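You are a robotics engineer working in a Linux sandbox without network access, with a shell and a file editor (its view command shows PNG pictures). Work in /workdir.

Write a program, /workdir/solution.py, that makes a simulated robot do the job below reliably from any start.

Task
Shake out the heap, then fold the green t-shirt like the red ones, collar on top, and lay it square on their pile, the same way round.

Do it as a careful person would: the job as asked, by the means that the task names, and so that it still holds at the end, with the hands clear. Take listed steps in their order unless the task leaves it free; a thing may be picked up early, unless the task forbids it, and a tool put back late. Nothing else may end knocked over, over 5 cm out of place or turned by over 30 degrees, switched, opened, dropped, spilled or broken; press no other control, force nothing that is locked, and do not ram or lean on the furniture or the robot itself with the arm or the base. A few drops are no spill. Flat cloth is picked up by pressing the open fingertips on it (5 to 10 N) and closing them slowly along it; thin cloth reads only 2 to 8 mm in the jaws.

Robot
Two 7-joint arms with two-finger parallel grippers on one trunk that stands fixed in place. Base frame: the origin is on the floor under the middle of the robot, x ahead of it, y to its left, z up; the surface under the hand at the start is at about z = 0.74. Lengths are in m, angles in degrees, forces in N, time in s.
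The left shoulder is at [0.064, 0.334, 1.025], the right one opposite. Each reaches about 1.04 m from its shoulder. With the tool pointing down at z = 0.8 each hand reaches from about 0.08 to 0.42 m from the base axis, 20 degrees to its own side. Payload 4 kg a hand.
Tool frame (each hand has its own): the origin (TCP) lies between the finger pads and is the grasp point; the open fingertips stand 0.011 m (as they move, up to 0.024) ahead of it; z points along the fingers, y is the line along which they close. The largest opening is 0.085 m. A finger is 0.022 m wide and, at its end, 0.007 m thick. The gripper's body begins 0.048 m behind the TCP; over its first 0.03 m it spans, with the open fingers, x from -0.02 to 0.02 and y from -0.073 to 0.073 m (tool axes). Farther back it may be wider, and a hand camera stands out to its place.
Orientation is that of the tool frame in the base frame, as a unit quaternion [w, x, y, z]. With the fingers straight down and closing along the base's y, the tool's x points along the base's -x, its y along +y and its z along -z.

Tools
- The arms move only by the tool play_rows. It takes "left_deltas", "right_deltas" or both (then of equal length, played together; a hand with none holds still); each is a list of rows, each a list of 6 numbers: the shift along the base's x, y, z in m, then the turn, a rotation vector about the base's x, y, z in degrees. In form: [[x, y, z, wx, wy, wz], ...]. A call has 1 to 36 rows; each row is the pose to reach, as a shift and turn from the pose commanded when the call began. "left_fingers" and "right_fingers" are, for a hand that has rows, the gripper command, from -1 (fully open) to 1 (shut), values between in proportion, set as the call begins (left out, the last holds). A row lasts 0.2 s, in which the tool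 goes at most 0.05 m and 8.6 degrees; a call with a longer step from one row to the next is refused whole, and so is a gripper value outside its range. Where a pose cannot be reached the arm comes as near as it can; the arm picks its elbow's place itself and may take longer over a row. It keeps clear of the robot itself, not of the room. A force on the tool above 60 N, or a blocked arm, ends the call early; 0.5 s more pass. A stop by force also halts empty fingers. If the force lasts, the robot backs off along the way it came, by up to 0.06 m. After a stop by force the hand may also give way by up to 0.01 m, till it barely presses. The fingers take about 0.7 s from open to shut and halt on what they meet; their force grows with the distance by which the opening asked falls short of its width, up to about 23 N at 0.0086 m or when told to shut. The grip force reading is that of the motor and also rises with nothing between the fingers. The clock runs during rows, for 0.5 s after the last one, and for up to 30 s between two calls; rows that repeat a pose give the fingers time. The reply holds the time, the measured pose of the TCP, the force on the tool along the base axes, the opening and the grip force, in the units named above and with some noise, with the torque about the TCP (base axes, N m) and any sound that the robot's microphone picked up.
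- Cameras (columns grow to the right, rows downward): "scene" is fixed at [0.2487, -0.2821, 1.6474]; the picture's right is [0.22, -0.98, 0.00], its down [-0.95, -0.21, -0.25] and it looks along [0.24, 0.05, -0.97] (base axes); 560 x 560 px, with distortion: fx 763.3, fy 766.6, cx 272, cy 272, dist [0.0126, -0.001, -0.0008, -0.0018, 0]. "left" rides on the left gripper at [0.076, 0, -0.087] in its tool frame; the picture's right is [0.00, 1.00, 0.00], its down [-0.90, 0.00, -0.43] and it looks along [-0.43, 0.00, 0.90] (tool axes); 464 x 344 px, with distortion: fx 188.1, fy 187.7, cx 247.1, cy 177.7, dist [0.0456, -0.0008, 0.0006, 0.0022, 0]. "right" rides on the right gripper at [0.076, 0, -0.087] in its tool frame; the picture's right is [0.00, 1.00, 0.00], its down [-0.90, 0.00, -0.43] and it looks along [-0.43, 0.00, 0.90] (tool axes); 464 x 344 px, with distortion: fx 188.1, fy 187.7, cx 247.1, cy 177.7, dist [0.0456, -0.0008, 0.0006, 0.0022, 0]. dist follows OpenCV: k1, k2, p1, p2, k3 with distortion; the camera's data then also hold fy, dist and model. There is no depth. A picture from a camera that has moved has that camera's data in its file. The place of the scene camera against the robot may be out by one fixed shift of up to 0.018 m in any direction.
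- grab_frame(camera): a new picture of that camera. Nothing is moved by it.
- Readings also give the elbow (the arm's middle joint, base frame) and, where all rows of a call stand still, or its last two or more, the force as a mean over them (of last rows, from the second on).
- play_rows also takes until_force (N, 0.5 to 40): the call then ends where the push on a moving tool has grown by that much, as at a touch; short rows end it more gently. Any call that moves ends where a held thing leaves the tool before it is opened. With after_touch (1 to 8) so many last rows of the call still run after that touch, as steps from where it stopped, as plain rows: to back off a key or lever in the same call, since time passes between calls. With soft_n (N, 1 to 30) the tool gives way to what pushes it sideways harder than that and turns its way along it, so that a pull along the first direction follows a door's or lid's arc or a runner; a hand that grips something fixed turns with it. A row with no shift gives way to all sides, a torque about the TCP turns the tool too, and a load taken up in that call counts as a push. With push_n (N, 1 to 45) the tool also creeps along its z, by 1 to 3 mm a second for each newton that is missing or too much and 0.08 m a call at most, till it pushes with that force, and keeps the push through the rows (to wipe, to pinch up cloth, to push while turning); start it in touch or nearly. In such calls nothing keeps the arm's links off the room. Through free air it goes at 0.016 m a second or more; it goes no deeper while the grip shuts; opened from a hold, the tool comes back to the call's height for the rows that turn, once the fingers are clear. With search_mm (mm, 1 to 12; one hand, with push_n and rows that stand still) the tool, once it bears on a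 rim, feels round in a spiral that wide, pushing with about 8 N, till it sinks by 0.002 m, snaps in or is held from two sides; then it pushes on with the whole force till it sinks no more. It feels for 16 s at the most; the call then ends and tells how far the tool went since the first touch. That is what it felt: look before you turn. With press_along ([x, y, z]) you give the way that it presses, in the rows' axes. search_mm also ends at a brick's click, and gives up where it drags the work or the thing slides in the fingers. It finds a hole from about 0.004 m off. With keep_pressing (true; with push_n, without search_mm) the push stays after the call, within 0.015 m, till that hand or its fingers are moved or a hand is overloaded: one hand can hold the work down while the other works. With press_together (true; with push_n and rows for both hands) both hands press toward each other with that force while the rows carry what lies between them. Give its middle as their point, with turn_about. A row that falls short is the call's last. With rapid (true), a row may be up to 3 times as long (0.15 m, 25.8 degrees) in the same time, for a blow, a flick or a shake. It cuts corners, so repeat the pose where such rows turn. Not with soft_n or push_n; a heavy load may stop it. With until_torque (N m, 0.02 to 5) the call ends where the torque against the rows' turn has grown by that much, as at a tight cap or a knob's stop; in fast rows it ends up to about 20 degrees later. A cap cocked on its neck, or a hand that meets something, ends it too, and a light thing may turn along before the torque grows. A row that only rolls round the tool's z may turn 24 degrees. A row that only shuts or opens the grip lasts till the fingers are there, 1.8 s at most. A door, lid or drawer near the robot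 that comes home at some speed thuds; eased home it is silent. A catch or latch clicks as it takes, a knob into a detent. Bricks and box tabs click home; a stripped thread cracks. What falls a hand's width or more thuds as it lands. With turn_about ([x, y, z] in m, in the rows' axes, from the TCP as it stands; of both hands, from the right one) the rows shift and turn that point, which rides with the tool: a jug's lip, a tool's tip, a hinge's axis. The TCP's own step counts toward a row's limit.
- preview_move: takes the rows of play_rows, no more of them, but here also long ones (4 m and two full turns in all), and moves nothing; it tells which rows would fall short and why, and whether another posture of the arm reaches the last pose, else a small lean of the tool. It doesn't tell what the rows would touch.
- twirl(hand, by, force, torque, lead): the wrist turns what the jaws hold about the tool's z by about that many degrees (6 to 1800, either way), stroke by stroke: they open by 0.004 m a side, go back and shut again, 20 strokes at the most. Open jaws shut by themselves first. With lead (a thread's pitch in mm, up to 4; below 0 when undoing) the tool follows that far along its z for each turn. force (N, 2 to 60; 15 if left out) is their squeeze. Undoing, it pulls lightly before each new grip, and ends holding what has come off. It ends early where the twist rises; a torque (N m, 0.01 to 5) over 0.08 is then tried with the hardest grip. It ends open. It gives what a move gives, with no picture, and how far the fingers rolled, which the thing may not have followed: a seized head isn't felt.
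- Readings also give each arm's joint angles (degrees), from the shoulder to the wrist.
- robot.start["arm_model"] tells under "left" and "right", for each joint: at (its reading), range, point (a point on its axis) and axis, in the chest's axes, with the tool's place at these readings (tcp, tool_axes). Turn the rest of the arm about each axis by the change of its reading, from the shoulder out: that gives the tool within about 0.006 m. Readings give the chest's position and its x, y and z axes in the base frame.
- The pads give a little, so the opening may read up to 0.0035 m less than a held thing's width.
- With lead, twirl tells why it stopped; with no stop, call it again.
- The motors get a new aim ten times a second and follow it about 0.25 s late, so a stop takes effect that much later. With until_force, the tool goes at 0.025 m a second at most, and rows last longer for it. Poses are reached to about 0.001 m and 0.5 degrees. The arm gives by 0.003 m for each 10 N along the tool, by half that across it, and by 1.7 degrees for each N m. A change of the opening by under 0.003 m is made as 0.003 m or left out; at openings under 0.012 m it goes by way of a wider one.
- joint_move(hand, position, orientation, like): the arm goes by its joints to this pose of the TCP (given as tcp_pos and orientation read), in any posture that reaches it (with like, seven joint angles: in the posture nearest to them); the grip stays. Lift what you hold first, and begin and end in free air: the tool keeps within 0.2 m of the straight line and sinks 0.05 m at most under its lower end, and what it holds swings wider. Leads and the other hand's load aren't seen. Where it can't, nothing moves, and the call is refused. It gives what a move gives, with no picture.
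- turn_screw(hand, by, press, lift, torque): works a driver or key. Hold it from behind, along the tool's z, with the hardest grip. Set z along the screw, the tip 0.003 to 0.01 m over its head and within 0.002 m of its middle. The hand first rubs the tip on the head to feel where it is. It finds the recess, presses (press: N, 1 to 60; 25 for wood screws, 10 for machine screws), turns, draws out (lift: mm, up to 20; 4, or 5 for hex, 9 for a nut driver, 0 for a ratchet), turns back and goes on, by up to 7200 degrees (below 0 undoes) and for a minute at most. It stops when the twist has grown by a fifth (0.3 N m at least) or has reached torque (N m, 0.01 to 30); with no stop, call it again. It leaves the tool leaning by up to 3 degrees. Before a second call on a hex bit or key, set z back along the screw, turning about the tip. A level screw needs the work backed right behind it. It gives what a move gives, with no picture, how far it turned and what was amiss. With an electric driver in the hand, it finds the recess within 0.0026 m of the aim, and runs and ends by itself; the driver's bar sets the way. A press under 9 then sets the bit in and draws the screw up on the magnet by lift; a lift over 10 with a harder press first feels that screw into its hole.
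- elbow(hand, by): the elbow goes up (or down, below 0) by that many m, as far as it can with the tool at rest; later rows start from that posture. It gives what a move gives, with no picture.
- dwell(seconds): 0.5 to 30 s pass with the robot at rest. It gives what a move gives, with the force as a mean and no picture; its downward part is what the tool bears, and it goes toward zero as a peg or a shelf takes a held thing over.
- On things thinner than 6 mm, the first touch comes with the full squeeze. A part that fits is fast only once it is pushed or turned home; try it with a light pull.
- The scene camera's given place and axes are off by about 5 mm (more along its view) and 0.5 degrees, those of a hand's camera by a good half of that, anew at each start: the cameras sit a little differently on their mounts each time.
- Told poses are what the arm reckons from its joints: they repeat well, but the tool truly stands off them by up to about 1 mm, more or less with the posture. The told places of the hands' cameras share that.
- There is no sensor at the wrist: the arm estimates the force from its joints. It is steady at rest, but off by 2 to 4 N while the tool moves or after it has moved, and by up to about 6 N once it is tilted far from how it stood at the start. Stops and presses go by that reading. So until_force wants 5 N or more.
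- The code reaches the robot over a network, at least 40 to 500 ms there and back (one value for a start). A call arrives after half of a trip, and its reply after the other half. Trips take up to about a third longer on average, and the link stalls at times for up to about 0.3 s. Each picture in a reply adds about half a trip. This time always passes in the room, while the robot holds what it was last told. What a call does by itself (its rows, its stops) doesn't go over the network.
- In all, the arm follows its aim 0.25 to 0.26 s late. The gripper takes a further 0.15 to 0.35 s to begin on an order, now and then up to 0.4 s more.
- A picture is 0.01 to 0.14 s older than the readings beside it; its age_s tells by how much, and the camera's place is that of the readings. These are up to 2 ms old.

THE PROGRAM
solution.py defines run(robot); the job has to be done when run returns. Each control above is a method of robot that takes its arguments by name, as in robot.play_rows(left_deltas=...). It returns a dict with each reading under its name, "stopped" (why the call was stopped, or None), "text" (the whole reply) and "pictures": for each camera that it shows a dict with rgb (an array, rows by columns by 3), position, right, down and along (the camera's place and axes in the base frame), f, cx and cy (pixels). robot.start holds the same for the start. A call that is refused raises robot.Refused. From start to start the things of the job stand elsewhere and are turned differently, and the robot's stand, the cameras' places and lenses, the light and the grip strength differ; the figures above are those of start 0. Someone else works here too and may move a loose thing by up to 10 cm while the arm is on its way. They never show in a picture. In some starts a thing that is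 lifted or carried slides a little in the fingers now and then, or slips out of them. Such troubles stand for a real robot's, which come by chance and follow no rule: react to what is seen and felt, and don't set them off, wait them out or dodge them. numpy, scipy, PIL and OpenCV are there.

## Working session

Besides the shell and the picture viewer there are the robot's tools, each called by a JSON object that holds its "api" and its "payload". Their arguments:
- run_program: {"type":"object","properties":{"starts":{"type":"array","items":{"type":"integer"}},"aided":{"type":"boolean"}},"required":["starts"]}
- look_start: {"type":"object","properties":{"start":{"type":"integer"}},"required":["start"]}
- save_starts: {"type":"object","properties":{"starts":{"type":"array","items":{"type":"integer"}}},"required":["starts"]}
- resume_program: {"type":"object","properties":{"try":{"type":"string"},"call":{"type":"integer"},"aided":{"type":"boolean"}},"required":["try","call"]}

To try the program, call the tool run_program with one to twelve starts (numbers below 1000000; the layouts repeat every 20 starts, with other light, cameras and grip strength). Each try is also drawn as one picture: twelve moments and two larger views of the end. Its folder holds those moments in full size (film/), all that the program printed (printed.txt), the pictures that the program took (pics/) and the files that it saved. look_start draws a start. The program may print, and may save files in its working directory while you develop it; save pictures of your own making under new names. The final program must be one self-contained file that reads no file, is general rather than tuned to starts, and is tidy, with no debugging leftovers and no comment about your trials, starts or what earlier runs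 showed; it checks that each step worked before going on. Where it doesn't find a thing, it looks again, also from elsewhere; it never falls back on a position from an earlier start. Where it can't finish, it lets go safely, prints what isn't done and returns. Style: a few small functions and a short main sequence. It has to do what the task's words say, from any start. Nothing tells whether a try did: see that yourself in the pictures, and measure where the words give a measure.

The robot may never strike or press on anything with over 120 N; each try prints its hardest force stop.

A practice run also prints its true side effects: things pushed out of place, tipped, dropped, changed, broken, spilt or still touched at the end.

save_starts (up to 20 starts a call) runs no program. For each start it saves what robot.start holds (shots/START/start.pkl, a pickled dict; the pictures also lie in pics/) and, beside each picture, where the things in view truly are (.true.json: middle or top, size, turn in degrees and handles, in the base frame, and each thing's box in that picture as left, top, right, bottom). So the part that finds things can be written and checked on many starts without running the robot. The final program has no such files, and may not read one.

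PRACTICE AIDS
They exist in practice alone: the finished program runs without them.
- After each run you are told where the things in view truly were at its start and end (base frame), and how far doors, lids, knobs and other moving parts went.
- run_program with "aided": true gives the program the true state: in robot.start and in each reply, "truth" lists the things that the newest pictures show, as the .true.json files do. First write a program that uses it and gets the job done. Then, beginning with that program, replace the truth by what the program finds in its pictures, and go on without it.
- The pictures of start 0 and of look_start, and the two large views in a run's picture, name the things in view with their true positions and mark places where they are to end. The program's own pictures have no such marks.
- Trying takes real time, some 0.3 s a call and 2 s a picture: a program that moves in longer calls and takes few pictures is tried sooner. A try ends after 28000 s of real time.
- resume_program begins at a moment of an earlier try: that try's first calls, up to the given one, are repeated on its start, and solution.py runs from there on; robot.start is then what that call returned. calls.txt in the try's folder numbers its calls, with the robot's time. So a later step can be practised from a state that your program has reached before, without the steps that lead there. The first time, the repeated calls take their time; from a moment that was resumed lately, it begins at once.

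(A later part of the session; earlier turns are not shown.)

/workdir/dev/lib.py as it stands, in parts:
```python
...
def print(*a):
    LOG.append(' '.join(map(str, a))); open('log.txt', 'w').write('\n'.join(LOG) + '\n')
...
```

```bash
cd /workdir; cp src/final035.py solution.py; for d in runs/036_start*; do echo "== $d"; awk '/FAULT/{f=1} f' $d/log.txt | grep -vE "^(   truth|  R|  G|view.*survey|  reset|hemend)" | cut -c1-170 | head -14; done; echo; grep -B8 -A12 "MISHAP" runs/036_start186/log.txt | grep -v truth | cut -c1-260
```

```text
== runs/036_start180
FAULT ('far', ('left',))
after fault t=186.0 real=1569 | l [0.617, 0.062, 0.31, 96.0, 11.0, -52.0] gap 0.0000 F [-0.3, -2.1, -1.2] | r [0.629, -0.057, 0.31, 96.0, 7.0, 21.0] gap 0.0048 F [0.0, -0
carry t=189.0 real=1613 | l [0.394, 0.044, 0.056, 96.0, 2.0, -15.0] gap 0.0000 F [-0.5, -1.2, -0.9] | r [0.408, -0.074, 0.058, 96.0, -0.0, 12.0] gap 0.0052 F [1.7, 1.2, 4
MISHAP end the cloth is not in the fingers
mishap t=189.0 real=1613 | l [0.394, 0.044, 0.056, 96.0, 2.0, -15.0] gap 0.0000 F [-0.5, -1.2, -0.9] | r [0.408, -0.074, 0.058, 96.0, -0.0, 12.0] gap 0.0052 F [1.7, 1.2, 
view v11_end.png t=196.4
  lower stopped in row 4 (left hand): the force on the tool changed by as much as was asked; the commanded pose now lies on the row's line, as far along as the tool got
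pressed t=204.8 real=1749 | l [0.512, -0.03, 0.056, 186.0, -0.0, -0.0] gap 0.0360 F [0.2, -0.8, 6.3] | r [0.42, -0.55, 0.3, 150.0, -0.0, 0.0] gap 0.0400 F [-0.6, -0.3, 2.
shut t=207.3 real=1802 | l [0.512, -0.03, 0.054, 186.0, 0.0, -0.0] gap 0.0032 F [-0.9, -0.8, 6.9] | r [0.42, -0.55, 0.3, 150.0, -0.0, 0.0] gap 0.0400 F [-0.6, -0.3, 2.4]
fit m0.15 o0.05 a0.025 top 0.00 hem 0.00 up 0 spreads 0 [ 0.572 -0.202] 277
pressed t=226.7 real=1958 | l [0.42, 0.24, 0.3, 140.0, 0.0, 0.0] gap 0.0400 F [-0.1, -1.0, -0.6] | r [0.525, -0.323, 0.004, 218.0, 0.0, -0.0] gap 0.0360 F [0.5, -0.3, 5.3
shut t=232.2 real=2040 | l [0.42, 0.24, 0.3, 140.0, 0.0, 0.0] gap 0.0400 F [-0.2, -1.1, -0.6] | r [0.526, -0.323, 0.005, 219.0, 0.0, -0.0] gap 0.0056 F [0.7, -1.2, 6.7]
view v13_strip.png t=246.1
strip 0.3659961295787285 0.8824234383366759
== runs/036_start181
FAULT ('far', ('right',))
after fault t=213.8 real=1780 | l [0.532, 0.107, 0.31, 109.0, 17.0, -48.0] gap 0.0064 F [-1.7, 1.6, -0.6] | r [0.572, -0.006, 0.31, 109.0, -2.0, 21.0] gap 0.0000 F [1.2, 
carry t=216.9 real=1823 | l [0.322, 0.034, 0.057, 110.0, 5.0, -14.0] gap 0.0064 F [0.9, 1.7, 3.9] | r [0.36, -0.077, 0.056, 110.0, -4.0, 11.0] gap 0.0000 F [1.3, -0.1, 1.
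MISHAP end the cloth is not in the fingers
mishap t=216.9 real=1823 | l [0.322, 0.034, 0.057, 110.0, 5.0, -14.0] gap 0.0064 F [0.9, 1.7, 3.9] | r [0.36, -0.077, 0.056, 110.0, -4.0, 11.0] gap 0.0000 F [1.3, -0.1, 1
view v10_end.png t=225.8
pressed t=234.0 real=1942 | l [0.459, 0.047, 0.049, 200.0, -0.0, -0.0] gap 0.0364 F [-1.2, 3.4, 5.7] | r [0.421, -0.549, 0.3, 150.0, -0.0, -0.0] gap 0.0400 F [-1.3, -1.3,
shut t=236.9 real=2016 | l [0.459, 0.047, 0.05, 200.0, 0.0, -0.0] gap 0.0056 F [-0.4, 0.5, 6.6] | r [0.421, -0.549, 0.3, 150.0, -0.0, -0.0] gap 0.0400 F [-1.3, -1.5, 1.1]
fit m0.16 o0.01 a0.026 top 0.00 hem 0.01 up 0 spreads 0 [ 0.711 -0.643] 145
pressed t=257.6 real=2196 | l [0.42, 0.239, 0.3, 140.0, -0.0, -0.0] gap 0.0404 F [-1.3, -1.2, -0.8] | r [0.464, -0.294, 0.002, 101.0, -0.0, -0.0] gap 0.0360 F [-2.4, -1.7
shut t=263.4 real=2275 | l [0.42, 0.24, 0.3, 140.0, -0.0, -0.0] gap 0.0404 F [-1.2, -1.0, -1.2] | r [0.464, -0.294, 0.004, 100.0, 0.0, -0.0] gap 0.0076 F [-2.9, -0.8, 7.2
view v12_strip.png t=278.1
strip 0.37219936908760454 0.8723750207863334
pressed t=286.5 real=2503 | l [0.403, -0.471, 0.008, 88.0, -1.0, -43.0] gap 0.0364 F [-2.3, 3.1, 7.1] | r [0.408, -0.842, 0.021, 100.0, 0.0, 0.0] gap 0.0027 F [-2.3, 0.4,
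== runs/036_start183
FAULT ('far', ('left', 'right'))
after fault t=210.7 real=1824 | l [0.599, 0.113, 0.308, 83.0, -5.0, -50.0] gap 0.0000 F [0.6, -1.0, -0.3] | r [0.586, -0.001, 0.309, 82.0, 9.0, 19.0] gap 0.0000 F [1.6, -
carry t=213.9 real=1829 | l [0.383, 0.151, 0.057, 83.0, -2.0, -15.0] gap 0.0000 F [0.5, -1.8, 0.1] | r [0.366, 0.024, 0.056, 83.0, 2.0, 12.0] gap 0.0000 F [0.5, 1.4, -1.1
MISHAP end the cloth is not in the fingers
mishap t=213.9 real=1829 | l [0.383, 0.151, 0.057, 83.0, -2.0, -15.0] gap 0.0000 F [0.5, -1.8, 0.1] | r [0.366, 0.024, 0.056, 83.0, 2.0, 12.0] gap 0.0000 F [0.5, 1.4, -1.
view v12_end.png t=225.7
pressed t=236.1 real=1964 | l [0.592, 0.058, 0.038, 173.0, 0.0, -0.0] gap 0.0360 F [1.0, -2.1, 5.1] | r [0.421, -0.549, 0.3, 150.0, -0.0, -0.0] gap 0.0400 F [-0.3, 0.1, -
shut t=240.7 real=2087 | l [0.592, 0.058, 0.02, 173.0, 1.0, -0.0] gap 0.0035 F [0.4, -1.7, 5.3] | r [0.421, -0.549, 0.3, 150.0, -0.0, -0.0] gap 0.0400 F [-0.4, 0.1, -1.3]
fit m0.16 o0.00 a0.025 top 0.00 hem 0.00 up 0 spreads 0 [ 0.598 -0.531] 85
pressed t=261.6 real=2246 | l [0.42, 0.239, 0.301, 140.0, 0.0, -0.0] gap 0.0405 F [0.2, -2.1, -0.3] | r [0.48, -0.29, 0.003, 127.0, 0.0, -0.0] gap 0.0365 F [0.1, 1.1, 6.8
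shut t=264.2 real=2284 | l [0.42, 0.239, 0.301, 140.0, 0.0, -0.0] gap 0.0405 F [0.2, -2.0, -0.5] | r [0.482, -0.29, 0.004, 126.0, 1.0, 0.0] gap 0.0065 F [0.4, 0.4, 5.8]
view v14_strip.png t=278.3
strip 0.33784917667379677 0.9461265730764656
view v15_strip.png t=295.5
== runs/036_start184
FAULT ('far', ('left', 'right'))
after fault t=338.4 real=2685 | l [0.665, 0.065, 0.309, 118.0, 33.0, -45.0] gap 0.0000 F [-0.3, -0.3, -0.4] | r [0.719, -0.042, 0.31, 118.0, 11.0, 29.0] gap 0.0000 F [2.3
carry t=341.7 real=2688 | l [0.465, -0.036, 0.056, 118.0, 8.0, -13.0] gap 0.0000 F [-0.2, -0.2, -0.6] | r [0.52, -0.141, 0.056, 118.0, -5.0, 11.0] gap 0.0000 F [0.3, 0.3,
MISHAP end the cloth is not in the fingers
mishap t=341.7 real=2688 | l [0.465, -0.036, 0.056, 118.0, 8.0, -13.0] gap 0.0000 F [-0.2, -0.2, -0.6] | r [0.52, -0.141, 0.056, 118.0, -5.0, 11.0] gap 0.0000 F [0.3, 0.3
view v14_end.png t=348.0
pressed t=357.6 real=2750 | l [0.712, -0.004, 0.046, 192.0, 14.0, 3.0] gap 0.0359 F [1.3, 1.8, 5.3] | r [0.421, -0.549, 0.3, 150.0, -0.0, 0.0] gap 0.0399 F [0.0, 1.0, -0.
shut t=363.6 real=2818 | l [0.711, -0.005, 0.017, 192.0, 14.0, 3.0] gap 0.0044 F [0.4, 2.1, 5.5] | r [0.421, -0.549, 0.3, 150.0, -0.0, 0.0] gap 0.0399 F [0.0, 0.9, -0.8]
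fit m0.14 o0.02 a0.027 top 0.03 hem 0.00 up 0 spreads 0 [ 0.486 -0.535] 138
== runs/036_start186
== runs/036_start187
FAULT ('hung', ('left',))
after fault t=197.8 real=1647 | l [0.498, -0.322, 0.3, 98.0, 21.0, -47.0] gap 0.0000 F [-0.2, -1.0, -1.5] | r [0.515, -0.441, 0.307, 99.0, -3.0, 20.0] gap 0.0060 F [-0.6,
carry t=201.3 real=1695 | l [0.543, 0.102, 0.31, 85.0, -5.0, -50.0] gap 0.0000 F [-1.6, -1.1, 0.1] | r [0.532, -0.015, 0.31, 84.0, 2.0, 20.0] gap 0.0060 F [-0.2, 1.7, 0.2
MISHAP end the cloth is not in the fingers
mishap t=201.3 real=1695 | l [0.543, 0.102, 0.31, 85.0, -5.0, -50.0] gap 0.0000 F [-1.6, -1.1, 0.1] | r [0.532, -0.015, 0.31, 84.0, 2.0, 20.0] gap 0.0060 F [-0.2, 1.7, 0.
view v12_end.png t=221.8
fit m0.18 o0.03 a0.025 top 0.00 hem 0.08 up 0 spreads 0 [ 0.808 -0.503] 166
pressed t=237.0 real=1924 | l [0.42, 0.24, 0.301, 140.0, -0.0, 0.0] gap 0.0400 F [-0.3, -0.8, -0.2] | r [0.419, -0.429, 0.008, 217.0, -0.0, -0.0] gap 0.0360 F [1.2, 0.9, 
shut t=238.9 real=1956 | l [0.42, 0.24, 0.301, 140.0, -0.0, 0.0] gap 0.0400 F [-0.4, -0.6, -0.3] | r [0.419, -0.429, 0.008, 217.0, 0.0, -0.0] gap 0.0072 F [2.6, 2.1, 6.9]
view v14_strip.png t=253.8
strip 0.32403495615574907 0.959808471772415
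view v15_strip.png t=272.4
strip 0.32273451685818255 0.9020848789716289
pressed t=283.0 real=2535 | l [0.48, -0.468, 0.006, 102.0, 10.0, -45.0] gap 0.0360 F [-1.4, 3.1, 6.3] | r [0.417, -0.782, 0.021, 218.0, 0.0, 0.0] gap 0.0048 F [0.8, 1.8, 
== runs/036_start188
FAULT ('up1', ('right',))
after fault t=164.2 real=1389 | l [0.351, -0.346, 0.122, 111.0, 18.0, -48.0] gap 0.0044 F [-0.1, 1.5, 1.3] | r [0.678, -0.314, 0.122, 189.0, -0.0, 0.0] gap 0.0000 F [-0.7
MISHAP end the cloth is not in the fingers
mishap t=166.8 real=1418 | l [0.373, -0.488, 0.015, 111.0, 19.0, -49.0] gap 0.0044 F [0.3, 2.2, 1.8] | r [0.701, -0.453, 0.015, 189.0, -0.0, -0.0] gap 0.0000 F [-0.8, -1.
fit m0.25 o0.04 a0.051 top 0.04 hem 0.03 up 0 spreads 0 [ 0.745 -0.403] 193
pressed t=183.6 real=1499 | l [0.42, 0.24, 0.3, 140.0, -0.0, -0.0] gap 0.0405 F [0.4, 0.1, 1.0] | r [0.698, -0.285, 0.002, 223.0, -0.0, 0.0] gap 0.0364 F [-1.7, 0.3, 7.0]
shut t=189.3 real=1558 | l [0.42, 0.24, 0.3, 140.0, -0.0, -0.0] gap 0.0405 F [0.4, 0.1, 1.1] | r [0.698, -0.284, 0.003, 223.0, 0.0, 0.0] gap 0.0036 F [-0.6, -0.5, 7.0]
view v10_strip.png t=203.2
strip 0.3719158191514707 0.8819715504407197
pressed t=211.5 real=1813 | l [0.421, -0.472, 0.008, 89.0, -1.0, -45.0] gap 0.0364 F [-0.1, 0.9, 5.8] | r [0.407, -0.843, 0.019, 223.0, -0.0, -0.0] gap 0.0036 F [-2.3, 0.
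shut t=213.9 real=1840 | l [0.421, -0.473, 0.009, 89.0, -1.0, -45.0] gap 0.0044 F [0.4, 2.0, 8.6] | r [0.407, -0.843, 0.02, 223.0, -0.0, -0.0] gap 0.0036 F [-2.2, 0.4, 1.
fit m0.26 o0.09 a0.070 top 0.00 hem 0.43 up 0 spreads 0 [ 0.833 -0.345] 203
pressed t=239.2 real=2051 | l [0.432, -0.401, 0.008, 152.0, 30.0, -16.0] gap 0.0364 F [-1.7, 1.1, 4.6] | r [0.621, -0.674, 0.003, 149.0, 0.0, 0.0] gap 0.0367 F [-1.3, 0.0
shut t=241.3 real=2085 | l [0.433, -0.401, 0.008, 152.0, 30.0, -16.0] gap 0.0015 F [-0.5, 2.0, 7.2] | r [0.622, -0.674, 0.004, 149.0, -0.0, -0.0] gap 0.0065 F [-2.3, 0.7,
== runs/036_start189
FAULT shift
pressed t=208.4 real=1685 | l [0.507, -0.337, 0.002, 99.0, 4.0, -26.0] gap 0.0607 F [-1.5, 0.6, 7.4] | r [0.524, -0.444, -0.001, 100.0, 0.0, -0.0] gap 0.0607 F [-1.7, 0.1
shut t=214.0 real=1766 | l [0.507, -0.339, 0.007, 99.0, 4.0, -26.0] gap 0.0076 F [0.1, 0.0, 7.9] | r [0.526, -0.444, 0.004, 100.0, 0.0, -0.0] gap 0.0076 F [0.1, 0.4, 8.1]
  move ['left', 'right'] speed 1.0 miss 0.012 None [[44.3, 36.2, -12.1, 78.4, -18.6, 15.0, 45.8], [-33.7, 32.6, -15.7, 62.6, -9.5, 96.1, -60.5]] 
carry t=216.3 real=1800 | l [0.501, -0.327, 0.298, 99.0, 22.0, -48.0] gap 0.0071 F [0.4, -2.6, -1.3] | r [0.521, -0.444, 0.306, 100.0, -4.0, 20.0] gap 0.0069 F [-0.8, 2.7
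carry t=219.2 real=1841 | l [0.546, 0.121, 0.309, 114.0, 21.0, -48.0] gap 0.0071 F [3.0, -1.6, -1.9] | r [0.593, 0.014, 0.31, 114.0, 0.0, 23.0] gap 0.0069 F [-0.5, 2.3, 1
carry t=222.3 real=1895 | l [0.341, 0.032, 0.058, 114.0, 6.0, -14.0] gap 0.0071 F [1.4, -0.8, 1.6] | r [0.39, -0.078, 0.057, 114.0, -4.0, 11.0] gap 0.0071 F [0.2, 1.0, 2.
view v12_end.png t=229.6
MISHAP end the shirt does not cover the pile with its chest up
mishap t=229.6 real=1942 | l [0.413, 0.037, 0.421, 170.0, 2.0, -2.0] gap 0.0352 F [-1.3, 0.0, -0.9] | r [0.421, -0.548, 0.3, 150.0, -0.0, -1.0] gap 0.0347 F [-1.1, -0.8, 
view v13_end.png t=234.1
pressed t=242.1 real=2016 | l [0.429, 0.006, 0.049, 204.0, 0.0, 0.0] gap 0.0363 F [-0.3, -0.5, 6.5] | r [0.42, -0.55, 0.3, 150.0, 0.0, 0.0] gap 0.0400 F [0.1, 0.3, 1.0]
shut t=244.1 real=2068 | l [0.429, 0.004, 0.05, 204.0, 1.0, -0.0] gap 0.0053 F [-1.2, -1.8, 7.3] | r [0.42, -0.55, 0.3, 150.0, 0.0, 0.0] gap 0.0400 F [0.1, 0.5, 1.1]
fit m0.16 o0.01 a0.020 top 0.05 hem 0.00 up 0 spreads 0 [ 0.311 -0.317] 293
== runs/036_start190
FAULT ('up-1', ('right',))
after fault t=116.1 real=1024 | l [0.378, -0.526, 0.123, 112.0, 19.0, -48.0] gap 0.0058 F [0.0, 2.2, -1.0] | r [0.697, -0.441, 0.123, 190.0, -0.0, -0.0] gap 0.0000 F [-0.
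MISHAP end the cloth is not in the fingers
mishap t=118.9 real=1061 | l [0.349, -0.357, 0.015, 112.0, 19.0, -48.0] gap 0.0058 F [-0.6, 1.2, 1.7] | r [0.669, -0.268, 0.015, 190.0, 0.0, 0.0] gap 0.0000 F [0.7, 0.0, 
fit m0.35 o0.01 a0.071 top 0.12 hem 0.26 up 0 spreads 0 [ 0.726 -0.372] 185
pressed t=133.3 real=1130 | l [0.42, 0.24, 0.301, 140.0, -0.0, 0.0] gap 0.0397 F [-0.8, 2.9, 0.3] | r [0.695, -0.44, 0.002, 202.0, 0.0, -0.0] gap 0.0365 F [-1.4, -0.2, 7.
shut t=134.5 real=1144 | l [0.42, 0.24, 0.301, 140.0, -0.0, 0.0] gap 0.0397 F [-0.9, 2.8, 0.5] | r [0.696, -0.439, 0.004, 202.0, 0.0, 0.0] gap 0.0045 F [-1.3, 0.9, 7.9]
view v06_strip.png t=148.4
strip 0.36934664580821785 0.8631058387755856
pressed t=158.1 real=1414 | l [0.365, -0.476, 0.008, 81.0, -7.0, -43.0] gap 0.0358 F [-1.3, 1.7, 6.7] | r [0.408, -0.842, 0.022, 202.0, -0.0, 0.0] gap 0.0045 F [-0.4, 0.6
shut t=163.6 real=1488 | l [0.366, -0.477, 0.009, 81.0, -7.0, -43.0] gap 0.0035 F [-0.2, 1.2, 6.3] | r [0.408, -0.842, 0.022, 202.0, -0.0, 0.0] gap 0.0045 F [-0.4, 0.6, 0
fit m0.23 o0.06 a0.065 top 0.01 hem 0.00 up 0 spreads 0 [ 0.441 -0.709] 83
pressed t=190.8 real=1692 | l [0.639, -0.274, 0.011, 164.0, 34.0, -10.0] gap 0.0365 F [-0.8, 3.8, 6.0] | r [0.418, -0.501, 0.001, 165.0, -0.0, -0.0] gap 0.0368 F [-0.9, -
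shut t=192.2 real=1709 | l [0.638, -0.278, 0.012, 163.0, 34.0, -11.0] gap 0.0026 F [-1.3, 0.3, 7.4] | r [0.419, -0.5, 0.003, 165.0, 0.0, -0.0] gap 0.0035 F [1.0, 2.1, 8.8
== runs/036_start192
FAULT shift
pressed t=169.0 real=1371 | l [0.501, -0.348, 0.003, 102.0, 6.0, -25.0] gap 0.0608 F [-1.4, 3.7, 8.1] | r [0.517, -0.455, -0.001, 99.0, -0.0, 0.0] gap 0.0601 F [-0.1, -0.
shut t=174.6 real=1462 | l [0.501, -0.351, 0.008, 102.0, 6.0, -25.0] gap 0.0070 F [-3.4, 2.5, 8.3] | r [0.519, -0.455, 0.004, 99.0, 0.0, -0.0] gap 0.0066 F [0.4, 1.0, 8.2
carry t=176.8 real=1495 | l [0.497, -0.337, 0.299, 99.0, 22.0, -48.0] gap 0.0066 F [0.0, -2.9, -2.4] | r [0.514, -0.455, 0.305, 99.0, -3.0, 20.0] gap 0.0066 F [-0.4, 4.5,
carry t=179.8 real=1533 | l [0.616, 0.157, 0.31, 91.0, 2.0, -52.0] gap 0.0062 F [-0.7, -1.4, -1.7] | r [0.618, 0.039, 0.311, 91.0, 13.0, 21.0] gap 0.0066 F [-1.5, 3.2, 0.
carry t=182.8 real=1581 | l [0.394, 0.157, 0.056, 92.0, 1.0, -15.0] gap 0.0062 F [0.7, -1.8, 0.3] | r [0.396, 0.037, 0.055, 91.0, 0.0, 12.0] gap 0.0066 F [-1.7, 1.0, 0.8]
view v10_end.png t=191.2
MISHAP end the shirt does not cover the pile with its chest up
mishap t=191.2 real=1633 | l [0.451, 0.113, 0.42, 170.0, 2.0, -2.0] gap 0.0355 F [-0.5, 1.5, -1.3] | r [0.421, -0.549, 0.301, 150.0, -0.0, 0.0] gap 0.0347 F [0.1, 0.4, 0.
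view v11_end.png t=195.5
pressed t=203.1 real=1699 | l [0.493, 0.102, 0.049, 181.0, 0.0, -0.0] gap 0.0367 F [-0.3, 1.2, 6.7] | r [0.42, -0.549, 0.3, 150.0, 0.0, 0.0] gap 0.0398 F [2.1, 0.3, -0.7]
shut t=205.1 real=1745 | l [0.494, 0.1, 0.052, 181.0, 0.0, -0.0] gap 0.0047 F [0.4, -0.2, 7.0] | r [0.42, -0.549, 0.3, 150.0, 0.0, 0.0] gap 0.0398 F [2.1, 0.4, -0.7]
fit m0.15 o0.03 a0.021 top 0.00 hem 0.00 up 0 spreads 0 [ 0.646 -0.653] 138
  lower stopped in row 4 (right hand): the force on the tool changed by as much as was asked; the commanded pose now lies on the row's line, as far along as the tool got
== runs/036_start194
FAULT ('up-1', ('left',))
after fault t=120.4 real=1148 | l [0.377, -0.527, 0.123, 112.0, 19.0, -48.0] gap 0.0000 F [0.5, -0.5, 2.5] | r [0.698, -0.442, 0.121, 189.0, -0.0, 0.0] gap 0.0031 F [0.7,
MISHAP end the cloth is not in the fingers
mishap t=123.4 real=1181 | l [0.351, -0.356, 0.015, 112.0, 20.0, -48.0] gap 0.0000 F [0.0, -1.0, 3.2] | r [0.67, -0.271, 0.015, 190.0, 0.0, 0.0] gap 0.0031 F [1.3, 1.4, 0
fit m0.42 o0.00 a0.076 top 0.78 hem 0.00 up 1 spreads 0 [ 0.751 -0.313] 198
pressed t=140.6 real=1240 | l [0.42, 0.24, 0.3, 140.0, 0.0, 0.0] gap 0.0400 F [-0.4, -1.9, 3.8] | r [0.407, -0.565, 0.002, 51.0, -0.0, 0.0] gap 0.0364 F [-0.7, 0.4, 5.1]
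shut t=146.3 real=1306 | l [0.42, 0.24, 0.3, 140.0, 0.0, 0.0] gap 0.0400 F [-0.9, -2.1, 3.8] | r [0.407, -0.565, 0.003, 51.0, 0.0, 1.0] gap 0.0039 F [-0.7, 2.1, 6.8]
view v08_strip.png t=162.1
strip 0.47706835683875154 0.7881399713846827
pressed t=170.1 real=1555 | l [0.428, -0.364, 0.002, 113.0, 8.0, -18.0] gap 0.0359 F [-1.5, 0.3, 7.0] | r [0.409, -0.841, 0.021, 51.0, 0.0, 0.0] gap 0.0023 F [1.4, 1.5, 0
shut t=175.8 real=1630 | l [0.428, -0.365, 0.004, 112.0, 8.0, -19.0] gap 0.0044 F [-0.5, -0.9, 7.9] | r [0.409, -0.841, 0.021, 51.0, 0.0, 0.0] gap 0.0023 F [1.3, 1.5, -0.
fit m0.55 o0.01 a0.089 top 0.94 hem 0.00 up 0 spreads 0 [ 0.441 -0.371] 315
pressed t=206.2 real=1851 | l [0.658, -0.282, 0.006, 104.0, 10.0, -39.0] gap 0.0364 F [-1.7, 3.0, 6.9] | r [0.358, -0.61, 0.001, 202.0, 0.0, -0.0] gap 0.0364 F [-0.5, 1.8
shut t=211.9 real=1924 | l [0.656, -0.283, 0.007, 104.0, 10.0, -39.0] gap 0.0039 F [-2.1, 0.6, 6.1] | r [0.359, -0.611, 0.002, 202.0, 0.0, -0.0] gap 0.0044 F [0.7, 0.7, 8
== runs/036_start198
FAULT ('hung', ('right',))
after fault t=266.8 real=2172 | l [0.498, -0.327, 0.301, 95.0, 21.0, -49.0] gap 0.0067 F [-0.2, 0.1, -1.5] | r [0.509, -0.448, 0.306, 96.0, -3.0, 21.0] gap 0.0000 F [2.7,
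carry t=269.3 real=2199 | l [0.513, 0.033, 0.31, 119.0, 26.0, -45.0] gap 0.0067 F [1.0, -0.8, -2.1] | r [0.571, -0.069, 0.31, 120.0, -10.0, 18.0] gap 0.0000 F [1.9, -2.1,
MISHAP end the cloth is not in the fingers
mishap t=269.3 real=2199 | l [0.513, 0.033, 0.31, 119.0, 26.0, -45.0] gap 0.0067 F [1.0, -0.8, -2.1] | r [0.571, -0.069, 0.31, 120.0, -10.0, 18.0] gap 0.0000 F [1.9, -2.1
view v14_end.png t=287.5
fit m0.14 o0.02 a0.021 top 0.00 hem 0.00 up 0 spreads 0 [ 0.156 -0.453] 25
pressed t=302.0 real=2434 | l [0.421, 0.239, 0.301, 140.0, 0.0, 0.0] gap 0.0400 F [0.9, 0.9, -1.0] | r [0.533, -0.319, 0.0, 256.0, 0.0, -0.0] gap 0.0359 F [1.3, 1.8, 6.8]
shut t=304.1 real=2456 | l [0.421, 0.239, 0.301, 140.0, 0.0, 0.0] gap 0.0400 F [1.0, 0.9, -1.0] | r [0.534, -0.319, 0.002, 256.0, 0.0, -0.0] gap 0.0043 F [2.5, 0.4, 7.9]
view v16_strip.png t=320.3
strip 0.35929945596386825 0.9209917891444634
view v17_strip.png t=338.5
strip 0.36280406859494463 0.8674661359981347
pressed t=347.9 real=2913 | l [0.482, -0.428, 0.007, 89.0, -1.0, -44.0] gap 0.0359 F [-0.3, 3.6, 6.5] | r [0.417, -0.783, 0.02, 256.0, 0.0, -0.0] gap 0.0041 F [1.2, 1.1, 

view v08_survey.png t=172.9
hemend [85, 155]
side1 [82, 83, 81, 80, 80, 78, 76, 78] m 0.50
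pressed t=183.1 real=1471 | l [0.384, -0.475, 0.01, 112.0, 19.0, -49.0] gap 0.0359 F [-1.5, 0.9, 5.4] | r [0.707, -0.409, 0.001, 194.0, 0.0, 0.0] gap 0.0359 F [-3.2, 0.4, 8.2]
shut t=186.3 real=1508 | l [0.382, -0.476, 0.011, 111.0, 19.0, -49.0] gap 0.0015 F [-2.2, 2.1, 7.7] | r [0.708, -0.409, 0.002, 194.0, 0.0, -0.0] gap 0.0037 F [-0.6, 0.0, 7.6]
  move ['left', 'right'] speed 1.0 miss 0.087 stopped in row 3 (left hand): the held thing left the tool; the commanded pose is now the measured one [[68.9, 55.0, 3.3, 85.3, 12.1, -12.7, -12.7], [-12.9, 57.4, -26.8, 56.9, 23.5, 70.8, 3.6]] 
MISHAP end stopped in row 3 (left hand): the held thing left the tool; the commanded pose is now the measured one
mishap t=188.2 real=1532 | l [0.369, -0.418, 0.079, 111.0, 19.0, -48.0] gap 0.0000 F [-0.9, 0.3, 3.3] | r [0.69, -0.353, 0.077, 194.0, -1.0, 0.0] gap 0.0033 F [0.0, 0.3, -0.6]
view v09_survey.png t=194.1
fit m0.37 o0.03 a0.080 top 0.34 hem 0.11 up 1 spreads 0 [ 0.707 -0.228] 207
pressed t=204.3 real=1580 | l [0.419, 0.239, 0.301, 140.0, 0.0, -0.0] gap 0.0400 F [-0.3, 1.0, 0.0] | r [0.405, -0.539, 0.001, 66.0, -0.0, -0.0] gap 0.0366 F [-1.5, -0.2, 7.2]
shut t=210.2 real=1638 | l [0.419, 0.239, 0.301, 140.0, 0.0, -0.0] gap 0.0400 F [-0.2, 0.8, 0.2] | r [0.405, -0.539, 0.002, 66.0, -0.0, -0.0] gap 0.0033 F [-1.7, 0.0, 6.7]
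view v10_strip.png t=227.3
strip 0.4410444332249309 0.8197729741092703
pressed t=238.8 real=1876 | l [0.426, -0.402, 0.005, 86.0, -2.0, -31.0] gap 0.0363 F [-0.7, -0.5, 7.0] | r [0.407, -0.842, 0.021, 66.0, 0.0, 0.0] gap 0.0033 F [0.0, -1.6, -1.5]
shut t=244.7 real=1940 | l [0.426, -0.403, 0.007, 86.0, -2.0, -32.0] gap 0.0048 F [-2.1, -0.5, 7.0] | r [0.407, -0.842, 0.021, 66.0, 0.0, 0.0] gap 0.0033 F [0.4, -1.6, -1.9]
view v11_survey.png t=261.6
```

```bash
cd /workdir; cmp solution.py runs/035_start121/solution.py && echo "identical to the unaided batch"; python -c "import ast;ast.parse(open('solution.py').read());print('parses')"; grep -nE "open\(|truth|dbg|note\(|import " solution.py; grep -n "#" solution.py | cut -c1-140; sed -n '/^def run/,$p' solution.py
```

```text
identical to the unaided batch
parses
2:from contextlib import suppress
3:from itertools import permutations
5:import cv2
6:import numpy as np
7:from scipy import ndimage
8:from scipy.spatial import cKDTree
9:from scipy.spatial.transform import Rotation
11:# The robot.
20:# The table, and the grid on which it is seen from above.
30:# ---------------------------------------------------------------- geometry
68:# ---------------------------------------------------------------- the arms
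69:# A pose is [x, y, height over the table] of the fingertips, the hand's yaw, and its lean along x and y.
180:# ---------------------------------------------------------------- seeing
261:# One half of the flat shirt, as (down from the collar, out from the middle).
434:# ---------------------------------------------------------------- handling cloth
436:# Room to work on the free half of the table: a lane to draw the shirt out along, a board to spread it on.
535:# ---------------------------------------------------------------- opening the heap
537:# Where the hands take the flat shirt, in terms of its pattern.
640:                # Laid down sideways, it is turned over by the next spreading.
643:                # Hung from the shoulders, its rucks fall out and its hem falls open.
659:# ---------------------------------------------------------------- folding
662:# In terms of the pattern: the hands' places on each side's crease, the line along which the shirt
663:# is halved, and the stations at which its width is measured.
668:# The hands' distance on the fold line, and the tilt of each grip that keeps the hanging shoulder from unrolling.
def run(robot):
    arms, pile = Arms(robot), None
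    for _ in range(4):
        try:
            if pile:
                take_off(arms, pile)
            fold_line = fold_sides(arms, lay_flat(arms))
            pile = find_pile(arms)
            lay_on_pile(arms, pile, halve(arms, fold_line))
            inspect(arms, pile)
            return
        except Mishap as mishap:
            print("This attempt failed:", mishap)
            put_down(arms)
    print("Not done: the green shirt does not lie neatly folded on the pile.")
```

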